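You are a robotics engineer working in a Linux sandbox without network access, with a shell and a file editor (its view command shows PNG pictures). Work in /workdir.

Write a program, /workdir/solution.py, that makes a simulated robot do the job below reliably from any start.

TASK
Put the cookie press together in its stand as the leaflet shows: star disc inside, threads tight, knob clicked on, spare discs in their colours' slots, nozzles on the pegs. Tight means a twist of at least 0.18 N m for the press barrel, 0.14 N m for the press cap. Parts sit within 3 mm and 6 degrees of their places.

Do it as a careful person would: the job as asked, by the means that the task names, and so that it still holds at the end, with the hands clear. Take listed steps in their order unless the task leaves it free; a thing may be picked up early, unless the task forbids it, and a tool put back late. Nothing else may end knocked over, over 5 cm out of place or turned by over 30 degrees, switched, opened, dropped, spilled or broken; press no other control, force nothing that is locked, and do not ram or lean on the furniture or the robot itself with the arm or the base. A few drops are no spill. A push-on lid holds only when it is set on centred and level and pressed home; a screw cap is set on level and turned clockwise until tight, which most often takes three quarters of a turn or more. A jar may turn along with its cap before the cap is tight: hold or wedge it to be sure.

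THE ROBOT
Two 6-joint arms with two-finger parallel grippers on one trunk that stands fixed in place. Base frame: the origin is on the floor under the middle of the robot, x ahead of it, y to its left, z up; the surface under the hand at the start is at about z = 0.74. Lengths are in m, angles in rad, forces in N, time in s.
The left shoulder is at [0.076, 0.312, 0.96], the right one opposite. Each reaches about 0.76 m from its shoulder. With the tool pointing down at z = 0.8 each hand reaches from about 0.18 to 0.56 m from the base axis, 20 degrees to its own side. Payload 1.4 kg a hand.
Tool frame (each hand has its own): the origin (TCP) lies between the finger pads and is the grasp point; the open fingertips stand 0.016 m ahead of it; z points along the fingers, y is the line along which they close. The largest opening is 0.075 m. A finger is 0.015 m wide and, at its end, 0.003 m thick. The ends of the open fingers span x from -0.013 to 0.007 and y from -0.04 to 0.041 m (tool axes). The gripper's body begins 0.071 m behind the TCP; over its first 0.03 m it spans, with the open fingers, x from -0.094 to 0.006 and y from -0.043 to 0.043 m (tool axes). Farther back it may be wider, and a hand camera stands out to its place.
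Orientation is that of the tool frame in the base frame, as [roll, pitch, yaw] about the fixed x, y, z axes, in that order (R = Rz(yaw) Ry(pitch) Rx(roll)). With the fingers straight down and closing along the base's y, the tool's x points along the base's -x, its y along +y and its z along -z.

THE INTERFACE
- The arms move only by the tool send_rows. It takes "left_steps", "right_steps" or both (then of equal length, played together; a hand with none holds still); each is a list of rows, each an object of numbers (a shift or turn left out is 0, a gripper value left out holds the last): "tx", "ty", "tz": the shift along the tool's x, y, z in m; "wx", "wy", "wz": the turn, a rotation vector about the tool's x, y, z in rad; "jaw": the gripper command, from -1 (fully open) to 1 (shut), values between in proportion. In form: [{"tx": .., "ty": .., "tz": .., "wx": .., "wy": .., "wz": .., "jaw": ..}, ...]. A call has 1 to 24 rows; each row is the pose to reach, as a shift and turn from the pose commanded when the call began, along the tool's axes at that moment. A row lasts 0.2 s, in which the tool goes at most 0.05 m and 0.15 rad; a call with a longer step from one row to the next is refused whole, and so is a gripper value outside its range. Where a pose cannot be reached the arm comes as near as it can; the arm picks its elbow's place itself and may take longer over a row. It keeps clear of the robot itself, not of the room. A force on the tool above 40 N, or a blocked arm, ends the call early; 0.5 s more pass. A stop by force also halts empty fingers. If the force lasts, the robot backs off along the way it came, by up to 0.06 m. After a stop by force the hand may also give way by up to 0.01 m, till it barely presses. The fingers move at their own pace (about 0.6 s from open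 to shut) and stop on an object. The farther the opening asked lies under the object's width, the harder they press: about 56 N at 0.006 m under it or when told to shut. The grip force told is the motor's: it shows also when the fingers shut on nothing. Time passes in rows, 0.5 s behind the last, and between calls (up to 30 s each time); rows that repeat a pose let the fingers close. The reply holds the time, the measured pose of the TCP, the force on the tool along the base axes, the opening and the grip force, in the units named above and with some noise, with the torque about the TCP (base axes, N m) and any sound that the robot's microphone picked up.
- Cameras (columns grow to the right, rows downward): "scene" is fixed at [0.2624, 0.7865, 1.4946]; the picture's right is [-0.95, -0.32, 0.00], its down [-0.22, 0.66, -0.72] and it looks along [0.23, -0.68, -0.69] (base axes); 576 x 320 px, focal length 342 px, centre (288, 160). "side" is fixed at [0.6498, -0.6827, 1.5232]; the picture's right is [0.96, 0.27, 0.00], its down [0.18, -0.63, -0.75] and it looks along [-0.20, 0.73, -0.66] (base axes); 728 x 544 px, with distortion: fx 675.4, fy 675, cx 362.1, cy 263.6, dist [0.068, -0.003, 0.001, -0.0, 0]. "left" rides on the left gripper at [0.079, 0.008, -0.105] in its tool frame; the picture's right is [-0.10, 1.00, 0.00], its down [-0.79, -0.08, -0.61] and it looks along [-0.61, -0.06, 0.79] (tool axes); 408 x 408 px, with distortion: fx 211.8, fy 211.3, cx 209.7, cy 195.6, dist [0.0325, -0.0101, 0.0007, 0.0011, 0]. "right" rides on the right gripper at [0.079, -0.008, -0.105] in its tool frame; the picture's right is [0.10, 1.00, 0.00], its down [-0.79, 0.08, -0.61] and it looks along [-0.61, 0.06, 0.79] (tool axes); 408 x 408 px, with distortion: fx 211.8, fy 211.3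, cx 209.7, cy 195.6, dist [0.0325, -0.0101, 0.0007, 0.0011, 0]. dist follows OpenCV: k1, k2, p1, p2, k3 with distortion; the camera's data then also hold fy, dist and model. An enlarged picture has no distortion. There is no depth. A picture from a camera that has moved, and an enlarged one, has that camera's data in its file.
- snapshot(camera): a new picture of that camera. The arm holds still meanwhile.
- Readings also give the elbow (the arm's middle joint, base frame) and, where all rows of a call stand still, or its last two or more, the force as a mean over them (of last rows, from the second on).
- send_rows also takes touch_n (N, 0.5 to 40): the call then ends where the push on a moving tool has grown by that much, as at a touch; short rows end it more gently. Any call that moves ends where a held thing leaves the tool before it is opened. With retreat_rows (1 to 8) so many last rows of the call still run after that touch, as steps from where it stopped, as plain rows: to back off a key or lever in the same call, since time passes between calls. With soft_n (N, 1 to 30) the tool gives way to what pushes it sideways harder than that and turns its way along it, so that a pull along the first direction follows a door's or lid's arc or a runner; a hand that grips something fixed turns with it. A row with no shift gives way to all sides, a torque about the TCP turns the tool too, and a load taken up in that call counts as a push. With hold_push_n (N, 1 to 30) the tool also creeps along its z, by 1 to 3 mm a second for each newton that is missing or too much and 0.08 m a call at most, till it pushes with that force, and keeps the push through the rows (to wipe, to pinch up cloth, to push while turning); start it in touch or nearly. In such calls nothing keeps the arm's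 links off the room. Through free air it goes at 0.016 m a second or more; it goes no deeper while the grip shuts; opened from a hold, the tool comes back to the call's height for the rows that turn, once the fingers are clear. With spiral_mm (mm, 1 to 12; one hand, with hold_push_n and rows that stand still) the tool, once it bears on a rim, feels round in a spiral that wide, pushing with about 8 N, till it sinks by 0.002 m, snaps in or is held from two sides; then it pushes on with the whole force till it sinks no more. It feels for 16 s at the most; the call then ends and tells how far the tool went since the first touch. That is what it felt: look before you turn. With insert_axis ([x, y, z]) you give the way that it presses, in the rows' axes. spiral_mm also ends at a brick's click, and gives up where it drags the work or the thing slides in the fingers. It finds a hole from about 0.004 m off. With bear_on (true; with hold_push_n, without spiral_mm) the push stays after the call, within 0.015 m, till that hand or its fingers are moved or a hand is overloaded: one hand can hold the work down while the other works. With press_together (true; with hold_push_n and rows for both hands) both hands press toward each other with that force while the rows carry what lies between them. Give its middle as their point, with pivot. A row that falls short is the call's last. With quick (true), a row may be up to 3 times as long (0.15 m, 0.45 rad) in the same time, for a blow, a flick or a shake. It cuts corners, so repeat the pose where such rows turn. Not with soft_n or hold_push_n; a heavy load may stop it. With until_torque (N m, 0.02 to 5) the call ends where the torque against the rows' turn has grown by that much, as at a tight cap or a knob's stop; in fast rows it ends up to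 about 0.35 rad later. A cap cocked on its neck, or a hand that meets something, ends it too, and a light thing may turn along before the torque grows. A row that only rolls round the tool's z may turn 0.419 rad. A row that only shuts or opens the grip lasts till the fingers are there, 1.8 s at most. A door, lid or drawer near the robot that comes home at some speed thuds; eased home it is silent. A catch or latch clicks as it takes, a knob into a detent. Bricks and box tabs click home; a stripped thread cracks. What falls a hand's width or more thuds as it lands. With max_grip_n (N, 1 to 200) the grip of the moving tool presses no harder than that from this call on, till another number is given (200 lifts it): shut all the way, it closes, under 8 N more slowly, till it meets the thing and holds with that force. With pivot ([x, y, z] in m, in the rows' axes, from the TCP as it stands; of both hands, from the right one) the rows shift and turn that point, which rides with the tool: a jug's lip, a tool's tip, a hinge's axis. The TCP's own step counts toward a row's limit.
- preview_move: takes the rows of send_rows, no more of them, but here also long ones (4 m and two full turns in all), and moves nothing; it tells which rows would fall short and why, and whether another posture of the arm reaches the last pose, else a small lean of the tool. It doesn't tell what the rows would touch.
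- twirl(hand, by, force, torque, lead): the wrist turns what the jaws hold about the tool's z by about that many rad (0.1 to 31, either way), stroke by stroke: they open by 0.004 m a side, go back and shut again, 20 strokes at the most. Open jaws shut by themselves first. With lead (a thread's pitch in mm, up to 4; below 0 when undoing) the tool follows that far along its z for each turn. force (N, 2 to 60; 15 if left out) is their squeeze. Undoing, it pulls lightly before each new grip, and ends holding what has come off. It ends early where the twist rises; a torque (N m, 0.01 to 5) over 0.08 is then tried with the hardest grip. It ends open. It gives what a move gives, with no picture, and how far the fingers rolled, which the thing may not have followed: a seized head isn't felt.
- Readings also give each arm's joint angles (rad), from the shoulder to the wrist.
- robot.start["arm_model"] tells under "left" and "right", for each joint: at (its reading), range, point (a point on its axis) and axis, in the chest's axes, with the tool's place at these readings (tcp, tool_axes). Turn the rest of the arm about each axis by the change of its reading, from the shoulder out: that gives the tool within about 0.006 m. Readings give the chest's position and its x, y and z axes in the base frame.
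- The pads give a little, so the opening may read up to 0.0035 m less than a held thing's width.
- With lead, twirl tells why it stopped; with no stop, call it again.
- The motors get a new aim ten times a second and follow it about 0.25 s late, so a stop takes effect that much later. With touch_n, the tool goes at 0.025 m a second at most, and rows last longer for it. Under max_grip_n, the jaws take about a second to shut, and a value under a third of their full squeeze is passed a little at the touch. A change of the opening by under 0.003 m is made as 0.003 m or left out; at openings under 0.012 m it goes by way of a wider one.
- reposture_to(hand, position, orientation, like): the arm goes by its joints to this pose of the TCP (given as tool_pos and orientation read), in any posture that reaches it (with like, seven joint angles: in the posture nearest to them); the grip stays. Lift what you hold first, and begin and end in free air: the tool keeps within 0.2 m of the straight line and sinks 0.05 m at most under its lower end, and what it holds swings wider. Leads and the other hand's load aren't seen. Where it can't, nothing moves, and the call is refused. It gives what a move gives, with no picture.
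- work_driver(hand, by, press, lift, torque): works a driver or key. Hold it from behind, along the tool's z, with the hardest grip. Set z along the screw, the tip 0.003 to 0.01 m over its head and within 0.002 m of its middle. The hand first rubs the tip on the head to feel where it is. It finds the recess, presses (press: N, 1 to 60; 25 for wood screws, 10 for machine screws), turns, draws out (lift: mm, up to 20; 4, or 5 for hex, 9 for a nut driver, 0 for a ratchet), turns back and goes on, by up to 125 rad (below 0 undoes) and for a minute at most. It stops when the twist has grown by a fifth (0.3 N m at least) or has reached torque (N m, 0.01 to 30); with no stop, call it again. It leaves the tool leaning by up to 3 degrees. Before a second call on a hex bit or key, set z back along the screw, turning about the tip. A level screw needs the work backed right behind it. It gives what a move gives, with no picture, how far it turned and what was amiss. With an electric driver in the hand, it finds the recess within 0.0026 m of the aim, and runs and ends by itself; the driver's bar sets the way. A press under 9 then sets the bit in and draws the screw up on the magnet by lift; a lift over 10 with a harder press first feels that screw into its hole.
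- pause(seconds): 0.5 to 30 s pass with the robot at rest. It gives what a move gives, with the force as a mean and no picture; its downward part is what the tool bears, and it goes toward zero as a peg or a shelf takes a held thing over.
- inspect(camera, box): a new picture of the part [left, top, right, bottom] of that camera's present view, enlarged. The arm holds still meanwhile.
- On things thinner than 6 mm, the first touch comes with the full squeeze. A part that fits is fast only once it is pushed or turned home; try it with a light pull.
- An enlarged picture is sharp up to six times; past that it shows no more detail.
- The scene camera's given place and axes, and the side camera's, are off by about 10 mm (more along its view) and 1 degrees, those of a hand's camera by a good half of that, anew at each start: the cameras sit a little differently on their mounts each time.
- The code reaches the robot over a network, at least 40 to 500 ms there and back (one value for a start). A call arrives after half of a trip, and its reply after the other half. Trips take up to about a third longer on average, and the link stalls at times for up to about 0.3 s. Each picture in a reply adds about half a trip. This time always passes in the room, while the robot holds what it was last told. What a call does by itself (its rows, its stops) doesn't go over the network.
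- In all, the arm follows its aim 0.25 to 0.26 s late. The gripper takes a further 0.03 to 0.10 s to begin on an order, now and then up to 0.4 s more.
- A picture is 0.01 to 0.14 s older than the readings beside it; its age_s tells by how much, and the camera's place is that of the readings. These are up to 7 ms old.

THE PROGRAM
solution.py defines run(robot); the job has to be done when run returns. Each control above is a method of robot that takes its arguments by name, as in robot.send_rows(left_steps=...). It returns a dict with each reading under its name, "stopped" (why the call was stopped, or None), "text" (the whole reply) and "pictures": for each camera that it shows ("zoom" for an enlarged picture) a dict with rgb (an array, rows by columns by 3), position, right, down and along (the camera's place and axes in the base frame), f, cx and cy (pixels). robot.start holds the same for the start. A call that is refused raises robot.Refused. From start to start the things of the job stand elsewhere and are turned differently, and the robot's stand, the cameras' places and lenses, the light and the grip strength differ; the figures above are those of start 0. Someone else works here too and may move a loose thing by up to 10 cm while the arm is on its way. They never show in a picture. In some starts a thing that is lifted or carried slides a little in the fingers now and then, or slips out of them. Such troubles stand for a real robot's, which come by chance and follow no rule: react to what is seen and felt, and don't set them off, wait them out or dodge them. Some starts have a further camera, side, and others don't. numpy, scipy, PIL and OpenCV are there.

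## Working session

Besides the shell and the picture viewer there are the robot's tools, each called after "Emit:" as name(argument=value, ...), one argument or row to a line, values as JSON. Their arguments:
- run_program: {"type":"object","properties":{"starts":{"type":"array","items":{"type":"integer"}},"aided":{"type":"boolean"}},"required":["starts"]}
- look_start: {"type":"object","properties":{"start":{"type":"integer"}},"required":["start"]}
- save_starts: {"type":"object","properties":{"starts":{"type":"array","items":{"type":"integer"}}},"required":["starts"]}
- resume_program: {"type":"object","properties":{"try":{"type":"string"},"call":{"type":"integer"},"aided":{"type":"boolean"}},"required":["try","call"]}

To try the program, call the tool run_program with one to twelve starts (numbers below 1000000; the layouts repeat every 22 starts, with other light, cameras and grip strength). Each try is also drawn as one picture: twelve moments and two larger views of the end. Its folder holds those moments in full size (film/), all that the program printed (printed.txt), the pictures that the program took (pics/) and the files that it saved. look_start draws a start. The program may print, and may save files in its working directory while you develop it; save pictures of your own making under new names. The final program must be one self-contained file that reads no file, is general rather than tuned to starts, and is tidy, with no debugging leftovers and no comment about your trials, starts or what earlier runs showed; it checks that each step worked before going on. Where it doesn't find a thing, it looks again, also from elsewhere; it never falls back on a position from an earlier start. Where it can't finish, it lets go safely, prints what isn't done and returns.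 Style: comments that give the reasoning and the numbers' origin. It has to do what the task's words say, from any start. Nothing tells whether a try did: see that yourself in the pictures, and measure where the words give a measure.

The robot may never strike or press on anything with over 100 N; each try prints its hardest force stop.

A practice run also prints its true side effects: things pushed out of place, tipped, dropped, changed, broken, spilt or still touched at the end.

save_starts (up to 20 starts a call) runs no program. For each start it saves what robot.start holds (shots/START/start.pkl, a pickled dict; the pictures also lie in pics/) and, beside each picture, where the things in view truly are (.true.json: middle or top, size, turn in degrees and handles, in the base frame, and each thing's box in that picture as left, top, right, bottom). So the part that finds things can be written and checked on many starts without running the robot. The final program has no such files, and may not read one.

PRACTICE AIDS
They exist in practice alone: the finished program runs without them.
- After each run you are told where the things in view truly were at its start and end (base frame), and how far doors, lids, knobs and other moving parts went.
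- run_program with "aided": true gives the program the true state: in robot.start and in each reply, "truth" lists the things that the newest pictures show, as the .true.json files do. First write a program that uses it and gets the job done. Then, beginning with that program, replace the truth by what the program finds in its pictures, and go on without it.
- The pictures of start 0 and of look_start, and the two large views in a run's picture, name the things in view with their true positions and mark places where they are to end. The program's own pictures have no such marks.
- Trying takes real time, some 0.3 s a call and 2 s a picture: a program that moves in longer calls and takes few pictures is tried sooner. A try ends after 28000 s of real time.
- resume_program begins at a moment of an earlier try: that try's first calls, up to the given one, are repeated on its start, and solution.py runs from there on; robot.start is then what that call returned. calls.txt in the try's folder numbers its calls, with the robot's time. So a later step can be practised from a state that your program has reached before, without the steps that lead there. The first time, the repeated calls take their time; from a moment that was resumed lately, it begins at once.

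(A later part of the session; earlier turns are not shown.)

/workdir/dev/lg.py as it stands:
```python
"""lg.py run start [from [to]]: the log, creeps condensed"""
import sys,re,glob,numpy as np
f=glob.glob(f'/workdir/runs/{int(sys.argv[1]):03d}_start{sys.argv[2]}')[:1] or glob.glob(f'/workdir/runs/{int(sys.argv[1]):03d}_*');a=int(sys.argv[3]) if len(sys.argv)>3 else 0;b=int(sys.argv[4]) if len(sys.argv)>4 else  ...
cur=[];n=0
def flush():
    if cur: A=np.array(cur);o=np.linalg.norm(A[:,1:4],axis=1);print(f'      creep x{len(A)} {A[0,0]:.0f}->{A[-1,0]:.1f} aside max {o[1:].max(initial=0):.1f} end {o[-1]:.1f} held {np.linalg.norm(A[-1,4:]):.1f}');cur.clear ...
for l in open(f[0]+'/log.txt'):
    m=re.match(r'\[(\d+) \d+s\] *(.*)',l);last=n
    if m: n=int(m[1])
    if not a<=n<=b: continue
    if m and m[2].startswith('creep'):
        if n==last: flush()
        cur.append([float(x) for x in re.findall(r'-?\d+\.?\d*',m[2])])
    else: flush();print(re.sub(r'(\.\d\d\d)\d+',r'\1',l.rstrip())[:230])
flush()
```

Emit:
run_program(
  starts=[143,144,148,149,150,151,152,155],
  aided=true,
)

```text
start 143: the program ran to its end; ended at 1933 s after 1435 calls; force stops 0; side effects: none; picture: runs/048_start143/film.png
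truly, at the start (base frame, m): cookie press stand middle [0.497, 0.075, 0.756], turned 142.0 degrees; six-sided press ring middle [0.484, 0.289, 0.76], turned 93.0 degrees; star disc middle [0.489, -0.271, 0.761], turned 105.0 degrees; heart disc middle [0.539, -0.272, 0.773], turned 85.0 degrees; flower disc middle [0.618, -0.279, 0.773], turned 85.0 degrees; bar disc middle [0.578, -0.276, 0.773], turned 85.0 degrees; press plunger middle [0.609, -0.134, 0.806], turned 174.0 degrees; icing nozzle middle [0.628, 0.367, 0.771], turned 110.0 degrees; icing nozzle middle [0.453, 0.368, 0.771], turned 126.0 degrees; icing nozzle middle [0.523, 0.355, 0.771], turned -77.0 degrees; press barrel middle [0.573, 0.413, 0.774], turned -89.0 degrees; press cap middle [0.586, 0.304, 0.758], turned 0.0 degrees; press knob middle [0.493, -0.109, 0.763], turned 169.0 degrees; striped tea towel middle [0.57, -0.43, 0.763], its own corners [[0.57, -0.462, 0.741], [0.68, -0.37, 0.749], [0.567, -0.375, 0.779], [0.414, -0.519, 0.741]], 21% lying open; plain drying board middle [0.55, 0.336, 0.745], turned -99.0 degrees; slotted drying board middle [0.563, -0.219, 0.752], turned -95.0 degrees
truly, at the end (base frame, m): cookie press stand middle [0.497, 0.075, 0.756], turned 142.0 degrees; six-sided press ring middle [0.497, 0.075, 0.768], turned 19.0 degrees; star disc middle [0.497, 0.075, 0.762], turned 104.0 degrees; heart disc middle [0.407, 0.103, 0.782], turned 142.0 degrees; flower disc middle [0.427, 0.129, 0.782], turned 143.0 degrees; bar disc middle [0.448, 0.155, 0.782], turned 143.0 degrees; press plunger middle [0.497, 0.075, 0.819], turned -163.0 degrees; icing nozzle middle [0.594, 0.03, 0.779], turned 16.0 degrees; icing nozzle middle [0.56, 0.056, 0.779], turned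 122.0 degrees; icing nozzle middle [0.547, 0.003, 0.779], turned -133.0 degrees; press barrel middle [0.497, 0.075, 0.805], turned 153.0 degrees; press cap middle [0.497, 0.075, 0.844], turned -77.0 degrees; press knob middle [0.497, 0.075, 0.877], turned -145.0 degrees; striped tea towel middle [0.57, -0.43, 0.763], its own corners [[0.57, -0.462, 0.741], [0.68, -0.37, 0.749], [0.567, -0.375, 0.779], [0.414, -0.519, 0.741]], 21% lying open; plain drying board middle [0.55, 0.336, 0.745], turned -99.0 degrees
Setback: the right arm was stopped: stopped in row 1 (right hand): the held thing left the tool; the commanded pose is now the measured one
As last measured: red disc 1.2 mm 1 deg, blue disc 0.6 mm 0 deg, green disc 0.8 mm 0 deg, first nozzle 1.4 mm 0 deg, second nozzle 1.0 mm 1 deg, third nozzle 1.2 mm 1 deg, ring 0.8 mm 0 deg, star disc 1.0 mm 0 deg, barrel 0.5 mm 0 deg, barrel's twist 0.60 N m, plunger 0.1 mm 0 deg, cap 0.6 mm 0 deg, cap's twist 0.51 N m, knob 0.8 mm 1 deg
The cookie press is put together.

start 144: the program ran to its end; ended at 1419 s after 1376 calls; force stops 0; side effects: none; picture: runs/048_start144/film.png
truly, at the start (base frame, m): cookie press stand middle [0.48, 0.038, 0.756], turned 5.0 degrees; six-sided press ring middle [0.445, 0.28, 0.76], turned -80.0 degrees; star disc middle [0.461, -0.311, 0.761], turned 111.0 degrees; heart disc middle [0.511, -0.307, 0.773], turned 91.0 degrees; flower disc middle [0.591, -0.306, 0.773], turned 91.0 degrees; bar disc middle [0.551, -0.307, 0.773], turned 91.0 degrees; press plunger middle [0.533, -0.174, 0.806], turned -30.0 degrees; icing nozzle middle [0.37, 0.374, 0.75], turned -48.0 degrees; icing nozzle middle [0.506, 0.4, 0.771], turned 174.0 degrees; icing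 nozzle middle [0.569, 0.323, 0.771], turned 147.0 degrees; press barrel middle [0.631, 0.331, 0.774], turned 169.0 degrees; press cap middle [0.569, 0.215, 0.758], turned -32.0 degrees; press knob middle [0.634, -0.263, 0.763], turned 4.0 degrees; plain drying board middle [0.533, 0.31, 0.745], turned -92.0 degrees; striped tea towel middle [0.57, -0.48, 0.763], its own corners [[0.57, -0.512, 0.741], [0.68, -0.42, 0.749], [0.567, -0.425, 0.779], [0.414, -0.569, 0.741]], 21% lying open; slotted drying board middle [0.53, -0.252, 0.752], turned -89.0 degrees
truly, at the end (base frame, m): cookie press stand middle [0.48, 0.038, 0.756], turned 5.0 degrees; six-sided press ring middle [0.48, 0.038, 0.768], turned -119.0 degrees; star disc middle [0.48, 0.039, 0.762], turned -180.0 degrees; heart disc middle [0.565, 0.079, 0.782], turned -175.0 degrees; flower disc middle [0.569, 0.046, 0.782], turned -176.0 degrees; bar disc middle [0.571, 0.012, 0.782], turned 5.0 degrees; press plunger middle [0.48, 0.039, 0.819], turned -4.0 degrees; icing nozzle middle [0.376, 0.006, 0.779], turned -60.0 degrees; icing nozzle middle [0.422, 0.011, 0.779], turned 123.0 degrees; icing nozzle middle [0.393, 0.058, 0.779], turned 116.0 degrees; press barrel middle [0.48, 0.038, 0.805], turned -158.0 degrees; press cap middle [0.48, 0.038, 0.844], turned -17.0 degrees; press knob middle [0.48, 0.039, 0.877], turned 22.0 degrees; striped tea towel middle [0.57, -0.48, 0.763], its own corners [[0.57, -0.512, 0.741], [0.68, -0.42, 0.749], [0.567, -0.425, 0.779], [0.414, -0.569, 0.741]], 21% lying open; plain drying board middle [0.533, 0.31, 0.745], turned -92.0 degrees; slotted drying board middle [0.531, -0.253, 0.752], turned -89.0 degrees
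As last measured: red disc 0.8 mm 0 deg, blue disc 0.8 mm 1 deg, green disc 0.3 mm 1 deg, first nozzle 1.3 mm 0 deg, second nozzle 1.1 mm 1 deg, third nozzle 0.8 mm 1 deg, ring 0.8 mm 1 deg, star disc 0.5 mm 0 deg, barrel 0.3 mm 0 deg, barrel's twist 0.58 N m, plunger 0.5 mm 0 deg, cap 0.2 mm 0 deg, cap's twist 0.42 N m, knob 0.3 mm 1 deg
The cookie press is put together.

start 148: the program ran to its end; ended at 3372 s after 2605 calls; force stops 0; side effects: none; picture: runs/048_start148/film.png
truly, at the start (base frame, m): cookie press stand middle [0.531, 0.03, 0.756], turned -2.0 degrees; six-sided press ring middle [0.458, 0.223, 0.76], turned -105.0 degrees; star disc middle [0.417, -0.306, 0.761], turned 96.0 degrees; heart disc middle [0.467, -0.314, 0.773], turned 76.0 degrees; flower disc middle [0.544, -0.333, 0.773], turned 76.0 degrees; bar disc middle [0.506, -0.324, 0.773], turned 76.0 degrees; press plunger middle [0.575, -0.197, 0.806], turned 122.0 degrees; icing nozzle middle [0.433, 0.385, 0.771], turned 60.0 degrees; icing nozzle middle [0.616, 0.21, 0.771], turned -147.0 degrees; icing nozzle middle [0.637, 0.273, 0.771], turned 97.0 degrees; press barrel middle [0.615, 0.388, 0.774], turned -155.0 degrees; press cap middle [0.549, 0.266, 0.758], turned 4.0 degrees; press knob middle [0.502, -0.248, 0.763], turned -52.0 degrees; slotted drying board middle [0.499, -0.266, 0.752], turned -104.0 degrees; plain drying board middle [0.543, 0.299, 0.745], turned -85.0 degrees; striped tea towel middle [0.57, -0.48, 0.763], its own corners [[0.57, -0.512, 0.741], [0.68, -0.42, 0.749], [0.567, -0.425, 0.779], [0.414, -0.569, 0.741]], 21% lying open
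truly, at the end (base frame, m): 
Setback: the red disc does not go in
Setback: the red disc does not go in
Setback: the red disc does not go in
Setback: the red disc does not go in
Setback: the red disc does not go in
Setback: the red disc does not go in
Setback: the blue disc does not sit right
Setback: the barrel's arrow is not to be seen
Setback: the barrel's arrow is not to be seen
As last measured: blue disc 0.5 mm 1 deg, green disc 1.2 mm 3 deg, first nozzle 0.8 mm 1 deg, second nozzle 1.0 mm 0 deg, third nozzle 1.3 mm 1 deg, ring 1.2 mm 0 deg, star disc 0.7 mm 0 deg, barrel 0.1 mm 0 deg, barrel's twist 0.62 N m, plunger 0.4 mm 0 deg, cap 0.5 mm 0 deg, cap's twist 0.97 N m, knob 0.9 mm 0 deg
Not done: red disc

start 149: the program ran to its end; ended at 1863 s after 1335 calls; force stops 0; side effects: none; picture: runs/048_start149/film.png
truly, at the start (base frame, m): cookie press stand middle [0.519, 0.067, 0.756], turned -83.0 degrees; six-sided press ring middle [0.421, 0.307, 0.76], turned 129.0 degrees; star disc middle [0.448, -0.251, 0.761], turned 111.0 degrees; heart disc middle [0.498, -0.247, 0.773], turned 91.0 degrees; flower disc middle [0.578, -0.246, 0.773], turned 91.0 degrees; bar disc middle [0.538, -0.246, 0.773], turned 91.0 degrees; press plunger middle [0.606, -0.168, 0.806], turned 107.0 degrees; icing nozzle middle [0.435, 0.428, 0.771], turned 20.0 degrees; icing nozzle middle [0.541, 0.347, 0.771], turned 32.0 degrees; icing nozzle middle [0.62, 0.357, 0.771], turned -24.0 degrees; press barrel middle [0.553, 0.428, 0.774], turned -54.0 degrees; press cap middle [0.581, 0.27, 0.758], turned 167.0 degrees; press knob middle [0.621, -0.257, 0.763], turned -59.0 degrees; plain drying board middle [0.52, 0.343, 0.745],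 turned -82.0 degrees; striped tea towel middle [0.57, -0.43, 0.763], its own corners [[0.57, -0.462, 0.741], [0.68, -0.37, 0.749], [0.567, -0.375, 0.779], [0.414, -0.519, 0.741]], 21% lying open; slotted drying board middle [0.517, -0.192, 0.752], turned -89.0 degrees
truly, at the end (base frame, m): cookie press stand middle [0.519, 0.067, 0.756], turned -83.0 degrees; six-sided press ring middle [0.519, 0.067, 0.768], turned 94.0 degrees; star disc middle [0.52, 0.067, 0.762], turned 172.0 degrees; heart disc middle [0.562, -0.016, 0.781], turned 97.0 degrees; flower disc middle [0.53, -0.02, 0.781], turned 97.0 degrees; bar disc middle [0.497, -0.024, 0.782], turned -83.0 degrees; press plunger middle [0.519, 0.067, 0.819], turned 126.0 degrees; icing nozzle middle [0.482, 0.169, 0.779], turned -18.0 degrees; icing nozzle middle [0.535, 0.155, 0.779], turned 15.0 degrees; icing nozzle middle [0.487, 0.124, 0.779], turned -12.0 degrees; press barrel middle [0.519, 0.067, 0.805], turned 112.0 degrees; press cap middle [0.519, 0.067, 0.844], turned 83.0 degrees; press knob middle [0.519, 0.067, 0.877], turned -18.0 degrees; plain drying board middle [0.52, 0.343, 0.745], turned -82.0 degrees; striped tea towel middle [0.57, -0.43, 0.763], its own corners [[0.57, -0.462, 0.741], [0.68, -0.37, 0.749], [0.567, -0.375, 0.779], [0.414, -0.519, 0.741]], 21% lying open; slotted drying board middle [0.517, -0.192, 0.752], turned -89.0 degrees
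As last measured: red disc 0.4 mm 1 deg, blue disc 0.8 mm 0 deg, green disc 0.7 mm 1 deg, first nozzle 1.1 mm 0 deg, second nozzle 0.4 mm 1 deg, third nozzle 0.7 mm 1 deg, ring 0.3 mm 1 deg, star disc 1.4 mm 1 deg, barrel 0.3 mm 0 deg, barrel's twist 0.59 N m, plunger 2.1 mm 1 deg, cap 0.2 mm 0 deg, cap's twist 0.55 N m, knob 0.4 mm 1 deg
The cookie press is put together.

start 150: the program ran to its end; ended at 1475 s after 1376 calls; force stops 0; side effects: none; picture: runs/048_start150/film.png
truly, at the start (base frame, m): cookie press stand middle [0.534, 0.159, 0.756], turned 104.0 degrees; six-sided press ring middle [0.435, 0.374, 0.76], turned 66.0 degrees; star disc middle [0.439, -0.18, 0.761], turned 105.0 degrees; heart disc middle [0.489, -0.181, 0.773], turned 85.0 degrees; flower disc middle [0.569, -0.188, 0.773], turned 85.0 degrees; bar disc middle [0.529, -0.184, 0.773], turned 85.0 degrees; press plunger middle [0.599, -0.104, 0.806], turned -110.0 degrees; icing nozzle middle [0.366, 0.522, 0.75], turned 100.0 degrees; icing nozzle middle [0.506, 0.352, 0.771], turned -127.0 degrees; icing nozzle middle [0.574, 0.343, 0.771], turned 74.0 degrees; press barrel middle [0.515, 0.451, 0.774], turned -121.0 degrees; press cap middle [0.62, 0.408, 0.758], turned -103.0 degrees; press knob middle [0.525, -0.082, 0.763], turned 41.0 degrees; plain drying board middle [0.525, 0.449, 0.745], turned -93.0 degrees; striped tea towel middle [0.57, -0.33, 0.763], its own corners [[0.57, -0.362, 0.741], [0.68, -0.27, 0.749], [0.567, -0.275, 0.779], [0.414, -0.419, 0.741]], 21% lying open
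truly, at the end (base frame, m): cookie press stand middle [0.534, 0.159, 0.756], turned 103.0 degrees; six-sided press ring middle [0.534, 0.159, 0.768], turned 40.0 degrees; star disc middle [0.533, 0.159, 0.762], turned 121.0 degrees; heart disc middle [0.481, 0.236, 0.782], turned 103.0 degrees; flower disc middle [0.513, 0.245, 0.782], turned 103.0 degrees; bar disc middle [0.546, 0.253, 0.782], turned 103.0 degrees; press plunger middle [0.535, 0.159, 0.819], turned -79.0 degrees; icing nozzle middle [0.529, 0.07, 0.779], turned 173.0 degrees; icing nozzle middle [0.581, 0.062, 0.779], turned -158.0 degrees; icing nozzle middle [0.57, 0.107, 0.779], turned 56.0 degrees; press barrel middle [0.534, 0.159, 0.805], turned -131.0 degrees; press cap middle [0.534, 0.159, 0.844], turned -92.0 degrees; press knob middle [0.535, 0.159, 0.877], turned 69.0 degrees; plain drying board middle [0.525, 0.449, 0.745], turned -93.0 degrees; striped tea towel middle [0.57, -0.33, 0.763], its own corners [[0.57, -0.362, 0.741], [0.68, -0.27, 0.749], [0.567, -0.275, 0.779], [0.414, -0.419, 0.741]], 21% lying open
As last measured: red disc 1.4 mm 1 deg, blue disc 0.8 mm 1 deg, green disc 0.7 mm 2 deg, first nozzle 1.2 mm 0 deg, second nozzle 1.0 mm 1 deg, third nozzle 1.0 mm 1 deg, ring 0.5 mm 1 deg, star disc 0.5 mm 1 deg, barrel 0.5 mm 0 deg, barrel's twist 0.36 N m, plunger 1.5 mm 1 deg, cap 0.3 mm 0 deg, cap's twist 0.69 N m, knob 1.3 mm 0 deg
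The cookie press is put together.

start 151: the program ran to its end; ended at 1390 s after 1399 calls; force stops 0; side effects: none; picture: runs/048_start151/film.png
truly, at the start (base frame, m): cookie press stand middle [0.448, 0.069, 0.756], turned -174.0 degrees; six-sided press ring middle [0.429, 0.266, 0.76], turned -78.0 degrees; star disc middle [0.463, -0.24, 0.761], turned 105.0 degrees; heart disc middle [0.513, -0.241, 0.773], turned 85.0 degrees; flower disc middle [0.593, -0.248, 0.773], turned 85.0 degrees; bar disc middle [0.553, -0.245, 0.773], turned 85.0 degrees; press plunger middle [0.441, -0.134, 0.806], turned -4.0 degrees; icing nozzle middle [0.499, 0.407, 0.771], turned -107.0 degrees; icing nozzle middle [0.627, 0.415, 0.771], turned -13.0 degrees; icing nozzle middle [0.581, 0.356, 0.771], turned 72.0 degrees; press barrel middle [0.615, 0.273, 0.774], turned 114.0 degrees; press cap middle [0.541, 0.297, 0.758], turned -91.0 degrees; press knob middle [0.544, -0.158, 0.763], turned -90.0 degrees; plain drying board middle [0.525, 0.339, 0.745], turned -90.0 degrees; striped tea towel middle [0.57, -0.43, 0.763], its own corners [[0.57, -0.462, 0.741], [0.68, -0.37, 0.749], [0.567, -0.375, 0.779], [0.414, -0.519, 0.741]], 21% lying open
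truly, at the end (base frame, m): cookie press stand middle [0.448, 0.069, 0.756], turned -174.0 degrees; six-sided press ring middle [0.448, 0.069, 0.768], turned -117.0 degrees; star disc middle [0.447, 0.068, 0.762], turned -19.0 degrees; heart disc middle [0.362, 0.026, 0.782], turned 6.0 degrees; flower disc middle [0.359, 0.059, 0.782], turned -173.0 degrees; bar disc middle [0.358, 0.091, 0.781], turned -174.0 degrees; press plunger middle [0.448, 0.069, 0.819], turned 13.0 degrees; icing nozzle middle [0.534, 0.052, 0.779], turned -144.0 degrees; icing nozzle middle [0.505, 0.1, 0.779], turned -56.0 degrees; icing nozzle middle [0.549, 0.103, 0.779], turned 46.0 degrees; press barrel middle [0.448, 0.069, 0.805], turned -137.0 degrees; press cap middle [0.448, 0.069, 0.844], turned -154.0 degrees; press knob middle [0.448, 0.069, 0.877], turned -59.0 degrees; plain drying board middle [0.525, 0.339, 0.745], turned -90.0 degrees; striped tea towel middle [0.57, -0.43, 0.763], its own corners [[0.57, -0.462, 0.741], [0.68, -0.37, 0.749], [0.567, -0.375, 0.779], [0.414, -0.519, 0.741]], 21% lying open
As last measured: red disc 2.1 mm 1 deg, blue disc 0.8 mm 1 deg, green disc 1.7 mm 3 deg, first nozzle 0.8 mm 0 deg, second nozzle 1.0 mm 1 deg, third nozzle 1.8 mm 0 deg, ring 0.9 mm 1 deg, star disc 1.3 mm 2 deg, barrel 0.1 mm 0 deg, barrel's twist 0.62 N m, plunger 0.4 mm 0 deg, cap 0.2 mm 0 deg, cap's twist 0.62 N m, knob 0.6 mm 1 deg
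The cookie press is put together.

start 152: the program ran to its end; ended at 6466 s after 3631 calls; force stops 0; side effects: none; picture: runs/048_start152/film.png
truly, at the start (base frame, m): cookie press stand middle [0.492, 0.057, 0.756], turned -10.0 degrees; six-sided press ring middle [0.481, 0.297, 0.76], turned -96.0 degrees; star disc middle [0.495, -0.214, 0.761], turned 112.0 degrees; heart disc middle [0.545, -0.208, 0.773], turned 92.0 degrees; flower disc middle [0.625, -0.205, 0.773], turned 92.0 degrees; bar disc middle [0.585, -0.207, 0.773], turned 92.0 degrees; press plunger middle [0.588, -0.093, 0.806], turned -7.0 degrees; icing nozzle middle [0.438, 0.373, 0.771], turned 80.0 degrees; icing nozzle middle [0.464, 0.415, 0.771], turned 91.0 degrees; icing nozzle middle [0.532, 0.431, 0.771], turned -4.0 degrees; press barrel middle [0.627, 0.479, 0.774], turned -94.0 degrees; press cap middle [0.589, 0.397, 0.758], turned 90.0 degrees; press knob middle [0.467, -0.093, 0.763], turned 116.0 degrees; slotted drying board middle [0.562, -0.153, 0.752], turned -88.0 degrees; striped tea towel middle [0.57, -0.38, 0.763], its own corners [[0.57, -0.412, 0.741], [0.68, -0.32, 0.749], [0.567, -0.325, 0.779], [0.414, -0.469, 0.741]], 21% lying open; plain drying board middle [0.53, 0.394, 0.745], turned -89.0 degrees
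truly, at the end (base frame, m): cookie press stand middle [0.493, 0.057, 0.756], turned -10.0 degrees; six-sided press ring middle [0.492, 0.057, 0.768], turned -73.0 degrees; star disc middle [0.493, 0.057, 0.762], turned 136.0 degrees; heart disc middle [0.585, 0.074, 0.782], turned 170.0 degrees; flower disc middle [0.579, 0.041, 0.782], turned -9.0 degrees; bar disc middle [0.575, 0.009, 0.782], turned 170.0 degrees; press plunger middle [0.493, 0.057, 0.819], turned 8.0 degrees; icing nozzle middle [0.474, 0.358, 0.771], turned 68.0 degrees; icing nozzle middle [0.464, 0.415, 0.771], turned 91.0 degrees; icing nozzle middle [0.428, 0.044, 0.779], turned -42.0 degrees; press barrel middle [0.492, 0.057, 0.805], turned 59.0 degrees; press cap middle [0.492, 0.057, 0.844], turned 115.0 degrees; press knob middle [0.493, 0.057, 0.877], turned 138.0 degrees; plain drying board middle [0.531, 0.394, 0.745], turned -89.0 degrees; striped tea towel middle [0.57, -0.38, 0.763], its own corners [[0.57, -0.412, 0.741], [0.68, -0.32, 0.749], [0.567, -0.325, 0.779], [0.414, -0.469, 0.741]], 21% lying open
Setback: the red disc does not sit right
Setback: the first nozzle is not to be seen
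Setback: the first nozzle is not to be seen
Setback: the second nozzle is not to be seen
Setback: the second nozzle is not to be seen
Setback: the second nozzle is not to be seen
Setback: the fingers missed the second nozzle
Setback: the second nozzle is not to be seen
Setback: the fingers missed the second nozzle
Setback: the third nozzle is not to be seen
Setback: the left arm was stopped: stopped in row 1 (left hand): the held thing left the tool; the commanded pose is now the measured one
Setback: the third nozzle is not to be seen
Setback: the third nozzle is not to be seen
Setback: the third nozzle is not to be seen
Setback: the third nozzle is not to be seen
Setback: the fingers met something at the barrel
Setback: the fingers met something at the barrel
Setback: the barrel is beyond the left hand's reach
Setback: the left arm was stopped: stopped in row 2 (left hand): the held thing left the tool; the commanded pose is now the measured one
Setback: the fingers missed the cap
Setback: the fingers missed the cap
As last measured: red disc 0.5 mm 1 deg, blue disc 0.7 mm 1 deg, green disc 0.8 mm 0 deg, first nozzle 1.3 mm 0 deg, ring 0.9 mm 0 deg, star disc 0.6 mm 1 deg, barrel 0.3 mm 1 deg, barrel's twist 0.48 N m, plunger 0.5 mm 0 deg, cap 0.4 mm 1 deg, cap's twist 0.36 N m, knob 0.9 mm 1 deg
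Not done: second nozzle, third nozzle

start 155: the program ran to its end; ended at 1457 s after 1382 calls; force stops 0; side effects: none; picture: runs/048_start155/film.png
truly, at the start (base frame, m): cookie press stand middle [0.589, 0.056, 0.756], turned -94.0 degrees; six-sided press ring middle [0.472, 0.266, 0.76], turned 60.0 degrees; star disc middle [0.476, -0.267, 0.761], turned 114.0 degrees; heart disc middle [0.526, -0.261, 0.773], turned 94.0 degrees; flower disc middle [0.605, -0.256, 0.773], turned 94.0 degrees; bar disc middle [0.565, -0.259, 0.773], turned 94.0 degrees; press plunger middle [0.564, -0.158, 0.806], turned -54.0 degrees; icing nozzle middle [0.471, 0.402, 0.771], turned -25.0 degrees; icing nozzle middle [0.462, 0.343, 0.771], turned 160.0 degrees; icing nozzle middle [0.53, 0.394, 0.771], turned 49.0 degrees; press barrel middle [0.601, 0.378, 0.774], turned 36.0 degrees; press cap middle [0.568, 0.278, 0.758], turned 75.0 degrees; press knob middle [0.449, -0.131, 0.763], turned 9.0 degrees; striped tea towel middle [0.57, -0.43, 0.763], its own corners [[0.57, -0.462, 0.741], [0.68, -0.37, 0.749], [0.567, -0.375, 0.779], [0.414, -0.519, 0.741]], 21% lying open; plain drying board middle [0.54, 0.357, 0.745], turned -85.0 degrees; slotted drying board middle [0.542, -0.205, 0.752], turned -86.0 degrees
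truly, at the end (base frame, m): cookie press stand middle [0.589, 0.056, 0.756], turned -94.0 degrees; six-sided press ring middle [0.589, 0.056, 0.768], turned 22.0 degrees; star disc middle [0.588, 0.056, 0.762], turned 171.0 degrees; heart disc middle [0.615, -0.034, 0.782], turned 85.0 degrees; flower disc middle [0.582, -0.032, 0.782], turned 86.0 degrees; bar disc middle [0.549, -0.029, 0.782], turned 86.0 degrees; press plunger middle [0.589, 0.056, 0.819], turned -59.0 degrees; icing nozzle middle [0.621, 0.139, 0.779], turned -47.0 degrees; icing nozzle middle [0.572, 0.163, 0.779], turned 99.0 degrees; icing nozzle middle [0.569, 0.118, 0.779], turned 18.0 degrees; press barrel middle [0.589, 0.056, 0.805], turned 122.0 degrees; press cap middle [0.589, 0.056, 0.844], turned 10.0 degrees; press knob middle [0.59, 0.056, 0.877], turned 20.0 degrees; striped tea towel middle [0.57, -0.43, 0.763], its own corners [[0.57, -0.462, 0.741], [0.68, -0.37, 0.749], [0.567, -0.375, 0.779], [0.414, -0.519, 0.741]], 21% lying open; plain drying board middle [0.541, 0.357, 0.745], turned -85.0 degrees
As last measured: red disc 0.6 mm 0 deg, blue disc 0.8 mm 1 deg, green disc 0.8 mm 0 deg, first nozzle 0.2 mm 0 deg, second nozzle 1.3 mm 1 deg, third nozzle 0.3 mm 0 deg, ring 0.2 mm 1 deg, star disc 0.4 mm 1 deg, barrel 0.4 mm 0 deg, barrel's twist 0.43 N m, plunger 1.0 mm 0 deg, cap 0.3 mm 1 deg, cap's twist 0.57 N m, knob 1.3 mm 0 deg
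The cookie press is put together.
```

```bash
cd /workdir; python3 dev/lg.py 48 148 0 260 | cut -c1-190 | grep -v "sight \|stops so far: [0-9]*$" | head -90
```

```text
[1 0s] mount left 0.795 [-5.5 -4.3 4.9 0.3 -0.1 -0.1]
[4 3s] mount right 0.753 [-0.1 -3. -8. -0.2 -0. 0.1]
[37 63s] misfits [1.5 1. 1.7 2.8 1.9 1.3 1.9 1.9 1. 2. 1.3] [ 0. -0. 3.9 0.2 -0.7 0. 0. 0.2 0.5 -1.8 0.9 4.9 0.3 0.3 0.6 0.3 0.3 0.1 -0.3 -0. 0.2 -0.1]
[68 124s] misfits [1.3 1.9 2.5 2.5 2.4 2. 3.5 1.1 0.9 1.2 2.7] [ 6.1 -1.8 0.6 -0.3 -0.9 -0. -0.3 0.2 0.6 1.7 -0. 1.3 0.2 0.2 0.4 0.6 0.2 0.2 -0.2 0.1 0.1 -0.2]
[105 149s] found stand 0.769 [533.1 27.7 753.9] [-0. -0. 10.]
[105 149s] found leaflet 0.935 [798.2 9.3 872.5] [ 0. 0. 10.]
[105 149s] found first board 0.736 [ 498.8 -268.4 744.9] [ 0. 0. 10.]
[105 149s] found second board 0.586 [545.5 296.7 744.9] [-0. 0. 10.]
[105 149s] found barrel 0.693 [619.7 385.3 774.4] [ 0.2 -10. -0.3]
[105 149s] found plunger 0.788 [ 576.4 -199.4 803.1] [-0.1 0. 10. ]
[105 149s] found ring 0.787 [460.7 221.7 759.4] [-0. -0.1 10. ]
[105 149s] found cap 0.570 [552.3 263.8 759.5] [ 0.3 -0.2 10. ]
[115 194s] found cap 0.584 [551.2 264.8 759.6] [-0.1 0.2 10. ]
[115 194s] found red disc 0.719 [ 467.7 -316.7 772.2] [-9.6 2.7 -0.1]
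[115 194s] found green disc 0.800 [ 506.5 -325.9 772.3] [-9.8 2.2 0.2]
[115 194s] found blue disc 0.791 [ 545.1 -335.8 772.5] [-9.6 2.7 0.1]
[115 194s] found star disc 0.931 [ 418.2 -307.7 760.6] [ 0. -0.1 10. ]
[115 194s] found knob 0.831 [ 503.4 -249.9 762.1] [ 0.2 0.1 10. ]
[115 194s] found first nozzle 0.780 [437.2 383.9 770.7] [-0.3 0.1 10. ]
[115 194s] found second nozzle 0.674 [639.7 270.8 770.5] [ 0.3 -0.2 10. ]
[115 194s] found third nozzle 0.669 [618.1 207.3 769.3] [ 0.4 0.2 10. ]
[115 194s] arrow 0.222 0.199
[115 194s] arrow 0.176 0.169
[115 194s] arrow 0.0 0.0
[115 194s] arrow 0.0 0.0
[115 194s] arrow 0.264 0.153
[116 225s] CHECKPOINT red disc
[116 225s] plan red disc 2 R2/180 (0.62,0.06,t90)
[119 229s] spot red disc 1 0.863 40 [-2.5 0.9 -0.1 -0. -0.2 2.2]
      creep x5 13->0.8 aside max 2.4 end 1.1 held 0.0
[125 235s] spot red disc 1 0.881 40 [-0.3 0. -0. 0.1 0.2 -0.2]
      creep x8 26->1.0 aside max 0.9 end 0.8 held 0.0
[134 244s] gripped 0.001 0.002 21.9
[136 246s] spot red disc 1 0.819 46 [-0.3 0.8 0.6 0.7 0.3 -0.3]
[136 246s] plan red disc 2 L47/68 (0.62,0.06,t90)
[139 255s] spot red disc 1 0.854 42 [ 1.5 -1.1 1.4 0.7 -0.4 -1.4]
[142 261s] spot red disc 1 0.776 61 [ 0.3 -3.4 -1.6 0.2 0.3 -0.1]
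      creep x5 19->0.2 aside max 2.9 end 0.2 held 0.0
[147 265s] spot red disc 1 0.753 61 [-0.5 0.1 -0.4 0.1 -0.2 0.2]
      creep x8 25->-0.5 aside max 1.4 end 0.4 held 0.0
[156 275s] gripped 0.045 0.047 19.5
[161 282s] spot red disc 1 0.793 69 [-1.1 -1.6 1.4 -0.7 -1.6 0.1]
[161 282s] plan red disc 2 R2/180 (0.62,0.06,t90)
[163 286s] spot red disc 1 0.918 69 [-0.8 -3.7 2.2 0.1 -0.1 0.5]
[166 290s] spot red disc 1 0.793 39 [-1.8 3.3 -1.5 -0.3 -0.5 -0.2]
      creep x6 19->-0.8 aside max 3.5 end 1.5 held 0.0
[172 296s] spot red disc 1 0.744 36 [-0.4 0.2 0.4 -0.1 0.1 -0.1]
      creep x8 24->-0.1 aside max 2.5 end 1.0 held 0.0
[181 305s] gripped 0.001 0.002 21.8
[186 314s] spot red disc 1 0.815 42 [ 1.3 -0.7 1.7 1.2 -0. -1.2]
[186 314s] plan red disc 2 L47/68 (0.62,0.06,t90)
[188 318s] spot red disc 1 0.860 47 [ 0. 0. -0.1 -0.1 0.3 -0.2]
[191 323s] spot red disc 1 0.831 61 [-1.7 -3.1 -0.2 0. -0.5 1.6]
      creep x5 19->0.3 aside max 3.1 end 1.3 held 0.0
[196 327s] spot red disc 1 0.853 61 [-0.4 -0.6 -0.2 -0.1 0.6 -0.4]
      creep x8 26->0.1 aside max 1.6 end 0.7 held 0.0
[205 337s] gripped 0.045 0.047 18.5
[210 344s] spot red disc 1 0.929 69 [-0.9 -1.3 1.4 -0.4 -1.9 0.6]
[210 344s] plan red disc 2 R2/180 (0.62,0.06,t90)
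[212 350s] spot red disc 1 0.945 68 [ 0.1 -0.6 0.6 -0.2 -0.2 0.1]
[215 354s] spot red disc 1 0.649 32 [-0.2 -0.3 -0.2 -0.1 0.2 -0.8]
      creep x4 14->0.5 aside max 1.2 end 0.8 held 0.0
[219 357s] spot red disc 1 0.571 32 [ 0.1 0.2 0.4 -0.1 0. 0. ]
      creep x8 26->0.7 aside max 1.4 end 1.2 held 0.0
[228 366s] gripped 0.001 0.002 21.4
[233 374s] spot red disc 1 0.815 34 [ 0.3 0. 0.4 1.2 -0.2 -0.3]
[233 374s] plan red disc 2 L47/68 (0.62,0.06,t90)
[235 380s] spot red disc 1 0.839 34 [ 0.1 -0.5 0.2 0. -0.5 -0.1]
[238 385s] spot red disc 1 0.855 62 [-1.1 -1.2 -1.4 0.2 0.1 0.4]
      creep x5 17->0.8 aside max 3.4 end 0.2 held 0.0
[243 389s] spot red disc 1 0.884 61 [-0.3 0.2 -0.1 -0.1 -0. -0. ]
      creep x9 26->-0.4 aside max 1.6 end 0.6 held 0.0
[253 399s] gripped 0.045 0.047 16.9
[258 407s] spot red disc 1 0.921 67 [-0.3 1.4 -0.4 -0.4 -1. 0. ]
[258 407s] plan red disc 1 (0.62,0.06,t90)
```

```bash
cd /workdir && python3 dev/lg.py 48 148 258 320 | cut -c1-190 | grep -v "sight \|stops so far: [0-9]*$\|found\|arrow" | head -40; grep -a " plan \|SETBACK" runs/048_start148/log.txt | cut -c1-110 | head -70
```

```text
[258 407s] spot red disc 1 0.921 67 [-0.3 1.4 -0.4 -0.4 -1. 0. ]
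[258 407s] plan red disc 1 (0.62,0.06,t90)
[264 426s] spot stand 1 0.865 142 [-0.2 1.1 1.6 -0. -0.1 0.1]
[265 426s] spot stand 1 0.853 169 [-1.2 1. 3.9 -0.2 -0.1 0.2]
[267 426s] spot red disc 2 0.876 133 [-0.9 -0.4 2. 0.2 -0. 0.2]
[267 426s] askew [ 0.3 4.3 -35. -0.3 0. 0.5] [0. 0. 0.] heart [0.619, 0.056, 0.816] y178 t90
      creep x14 18->-3.7 aside max 2.9 end 0.4 held 0.0
[281 440s] spot stand 1 0.871 140 [-0.4 0.6 1.4 -0. -0.1 0.1]
[283 440s] spot red disc 2 0.840 132 [-0. -0.2 0.6 0.1 0.1 -0.3]
[283 440s] askew [ 0.1 0.1 -14. -0.4 0. 0.5] [0. 0. 0.] heart [0.62, 0.061, 0.794] y178 t90
      creep x8 12->11.8 aside max 2.8 end 2.3 held 0.2
[292 450s]   push 0 13.578 [ 1.5 -2. 13.6] [ 1.9 -2. ] [-0.6 -0.4 -0.3] [-5. 1.4 1.9]
[293 451s]   push 2 13.817 [ 1.5 -1.5 13. ] [ 1.9 -1.7] [-0.5 -0.1 -0.1] [ 2.7 -0.2 4.8]
[294 452s]   push 4 13.438 [ 1. -0.7 11.8] [ 1.9 -1.7] [-0.3 0. -0. ] [-1.5 0.8 7.3]
      creep x2 11->10.3 aside max 0.7 end 0.7 held 10.4
[298 462s]   push 0 13.473 [ 1. -1.3 13.5] [-0.4 -0.6] [-0.7 -0.2 -0.1] [-1.1 0.3 1.4]
[299 464s]   push 2 13.087 [ 0.6 -0.7 12.3] [-0.4 -0.6] [-0.6 -0. -0. ] [-4.4 0.7 4.7]
[300 465s]   push 4 13.396 [ 0.6 -0.6 11.8] [-0.4 -0.6] [-0.8 -0.1 0. ] [-3.7 1.5 6.5]
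      creep x3 11->10.0 aside max 1.8 end 1.8 held 11.9
[305 476s]   push 0 12.969 [ 2.3 -2.9 13. ] [ 1.2 -1.4] [-0.7 -0.2 -0. ] [-1.1 0.7 1.1]
[306 477s]   push 2 12.662 [ 2.6 -1.9 11.9] [ 0.7 -0.5] [-0.6 -0.2 0.1] [-0.2 0.4 4.6]
[307 478s]   push 4 12.896 [ 2.3 -1.4 11.3] [ 0. -0.3] [-0.8 -0.6 0. ] [ 3.6 -1.5 4.3]
[310 480s] spot red disc 2 0.814 116 [ 0.7 0.5 -0.7 2.9 0.3 0.7]
[310 480s] SETBACK red disc the red disc does not go in [<FrameSummary file solution.py, line 2487 in run>, <FrameSummary file solution.py, line 2429 in fit>, <FrameSummary file solution.py,
[116 225s] plan red disc 2 R2/180 (0.62,0.06,t90)
[136 246s] plan red disc 2 L47/68 (0.62,0.06,t90)
[161 282s] plan red disc 2 R2/180 (0.62,0.06,t90)
[186 314s] plan red disc 2 L47/68 (0.62,0.06,t90)
[210 344s] plan red disc 2 R2/180 (0.62,0.06,t90)
[233 374s] plan red disc 2 L47/68 (0.62,0.06,t90)
[258 407s] plan red disc 1 (0.62,0.06,t90)
[310 480s] SETBACK red disc the red disc does not go in [<FrameSummary file solution.py, line 2487 in run>, <F
[351 524s] plan red disc 2 R2/180 (0.62,0.06,t90)
[376 561s] plan red disc 2 L47/68 (0.62,0.06,t90)
[401 592s] plan red disc 2 R2/180 (0.62,0.06,t90)
[425 624s] plan red disc 2 L47/68 (0.62,0.06,t90)
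[449 656s] plan red disc 2 R2/180 (0.62,0.06,t90)
[473 688s] plan red disc 2 L47/68 (0.62,0.06,t90)
[500 724s] plan red disc 1 (0.62,0.06,t90)
[544 790s] SETBACK red disc the red disc does not go in [<FrameSummary file solution.py, line 2487 in run>, <F
[585 835s] plan red disc 1 (0.62,0.06,t90)
[630 895s] SETBACK red disc the red disc does not go in [<FrameSummary file solution.py, line 2487 in run>, <F
[671 940s] plan red disc 2 R2/180 (0.62,0.06,t90)
[695 976s] plan red disc 2 L47/68 (0.62,0.06,t90)
[719 1007s] plan red disc 2 R2/180 (0.62,0.06,t90)
[742 1037s] plan red disc 2 L47/68 (0.62,0.06,t90)
[767 1070s] plan red disc 1 (0.62,0.06,t90)
[818 1143s] SETBACK red disc the red disc does not go in [<FrameSummary file solution.py, line 2487 in run>, <
[859 1188s] plan red disc 2 R2/180 (0.62,0.06,t90)
[884 1225s] plan red disc 2 L47/68 (0.62,0.06,t90)
[907 1255s] plan red disc 2 R2/180 (0.62,0.06,t90)
[931 1286s] plan red disc 2 L47/68 (0.62,0.06,t90)
[955 1319s] plan red disc 1 (0.62,0.06,t90)
[1002 1388s] SETBACK red disc the red disc does not go in [<FrameSummary file solution.py, line 2487 in run>, 
[1043 1433s] plan red disc 1 (0.62,0.06,t90)
[1086 1492s] SETBACK red disc the red disc does not go in [<FrameSummary file solution.py, line 2487 in run>, 
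[1156 1603s] plan blue disc 2 R2/180 (0.62,0.02,t90)
[1176 1625s] plan blue disc 1 (0.62,0.02,t90)
[1230 1677s] SETBACK blue disc the blue disc does not sit right [<FrameSummary file solution.py, line 2487 in 
[1306 1823s] plan blue disc 2 L2/180 (0.62,0.03,t90)
[1330 1851s] plan blue disc 1 (0.62,0.03,t90)
[1386 1901s] plan green disc 2 R2/180 (0.62,-0.01,t90)
[1406 1924s] plan green disc 1 (0.62,-0.01,t90)
[1464 1982s] plan first nozzle 2 L25/15 (0.47,0.01,t0)
[1483 2007s] plan first nozzle 1 (0.47,0.01,t0)
[1524 2051s] plan second nozzle 2 L25/30 (0.43,0.01,t0)
[1544 2074s] plan second nozzle 1 (0.43,0.01,t0)
[1584 2115s] plan third nozzle 2 L25/30 (0.45,0.06,t0)
[1604 2139s] plan third nozzle 1 (0.45,0.06,t0)
[1636 2171s] plan ring 2 L58/22 (0.53,0.03,t0)
[1656 2192s] plan ring 1 (0.53,0.03,t0)
[1685 2222s] plan star disc 2 R47/30 (0.53,0.03,t0)
[1704 2244s] plan star disc 1 (0.53,0.03,t0)
[1735 2291s] plan barrel 2 L48/-45 (0.53,0.03,t0)
[1766 2349s] SETBACK barrel the barrel's arrow is not to be seen [<FrameSummary file solution.py, line 2398 in
[1815 2423s] SETBACK barrel the barrel's arrow is not to be seen [<FrameSummary file solution.py, line 2398 in
[1889 2538s] plan barrel 2 L48/30 (0.53,0.03,t0)
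[1907 2559s] plan barrel 1 (0.53,0.03,t0)
[2126 2821s] plan plunger 2 R9/45 (0.53,0.03,t0)
[2145 2845s] plan plunger 1 (0.53,0.03,t0)
[2223 2921s] plan cap 2 L58/30 (0.53,0.03,t0)
[2242 2943s] plan cap 1 (0.53,0.03,t0)
[2474 3208s] plan knob 2 R38/38 (0.53,0.03,t0)
[2495 3233s] plan knob 1 (0.53,0.03,t0)
```

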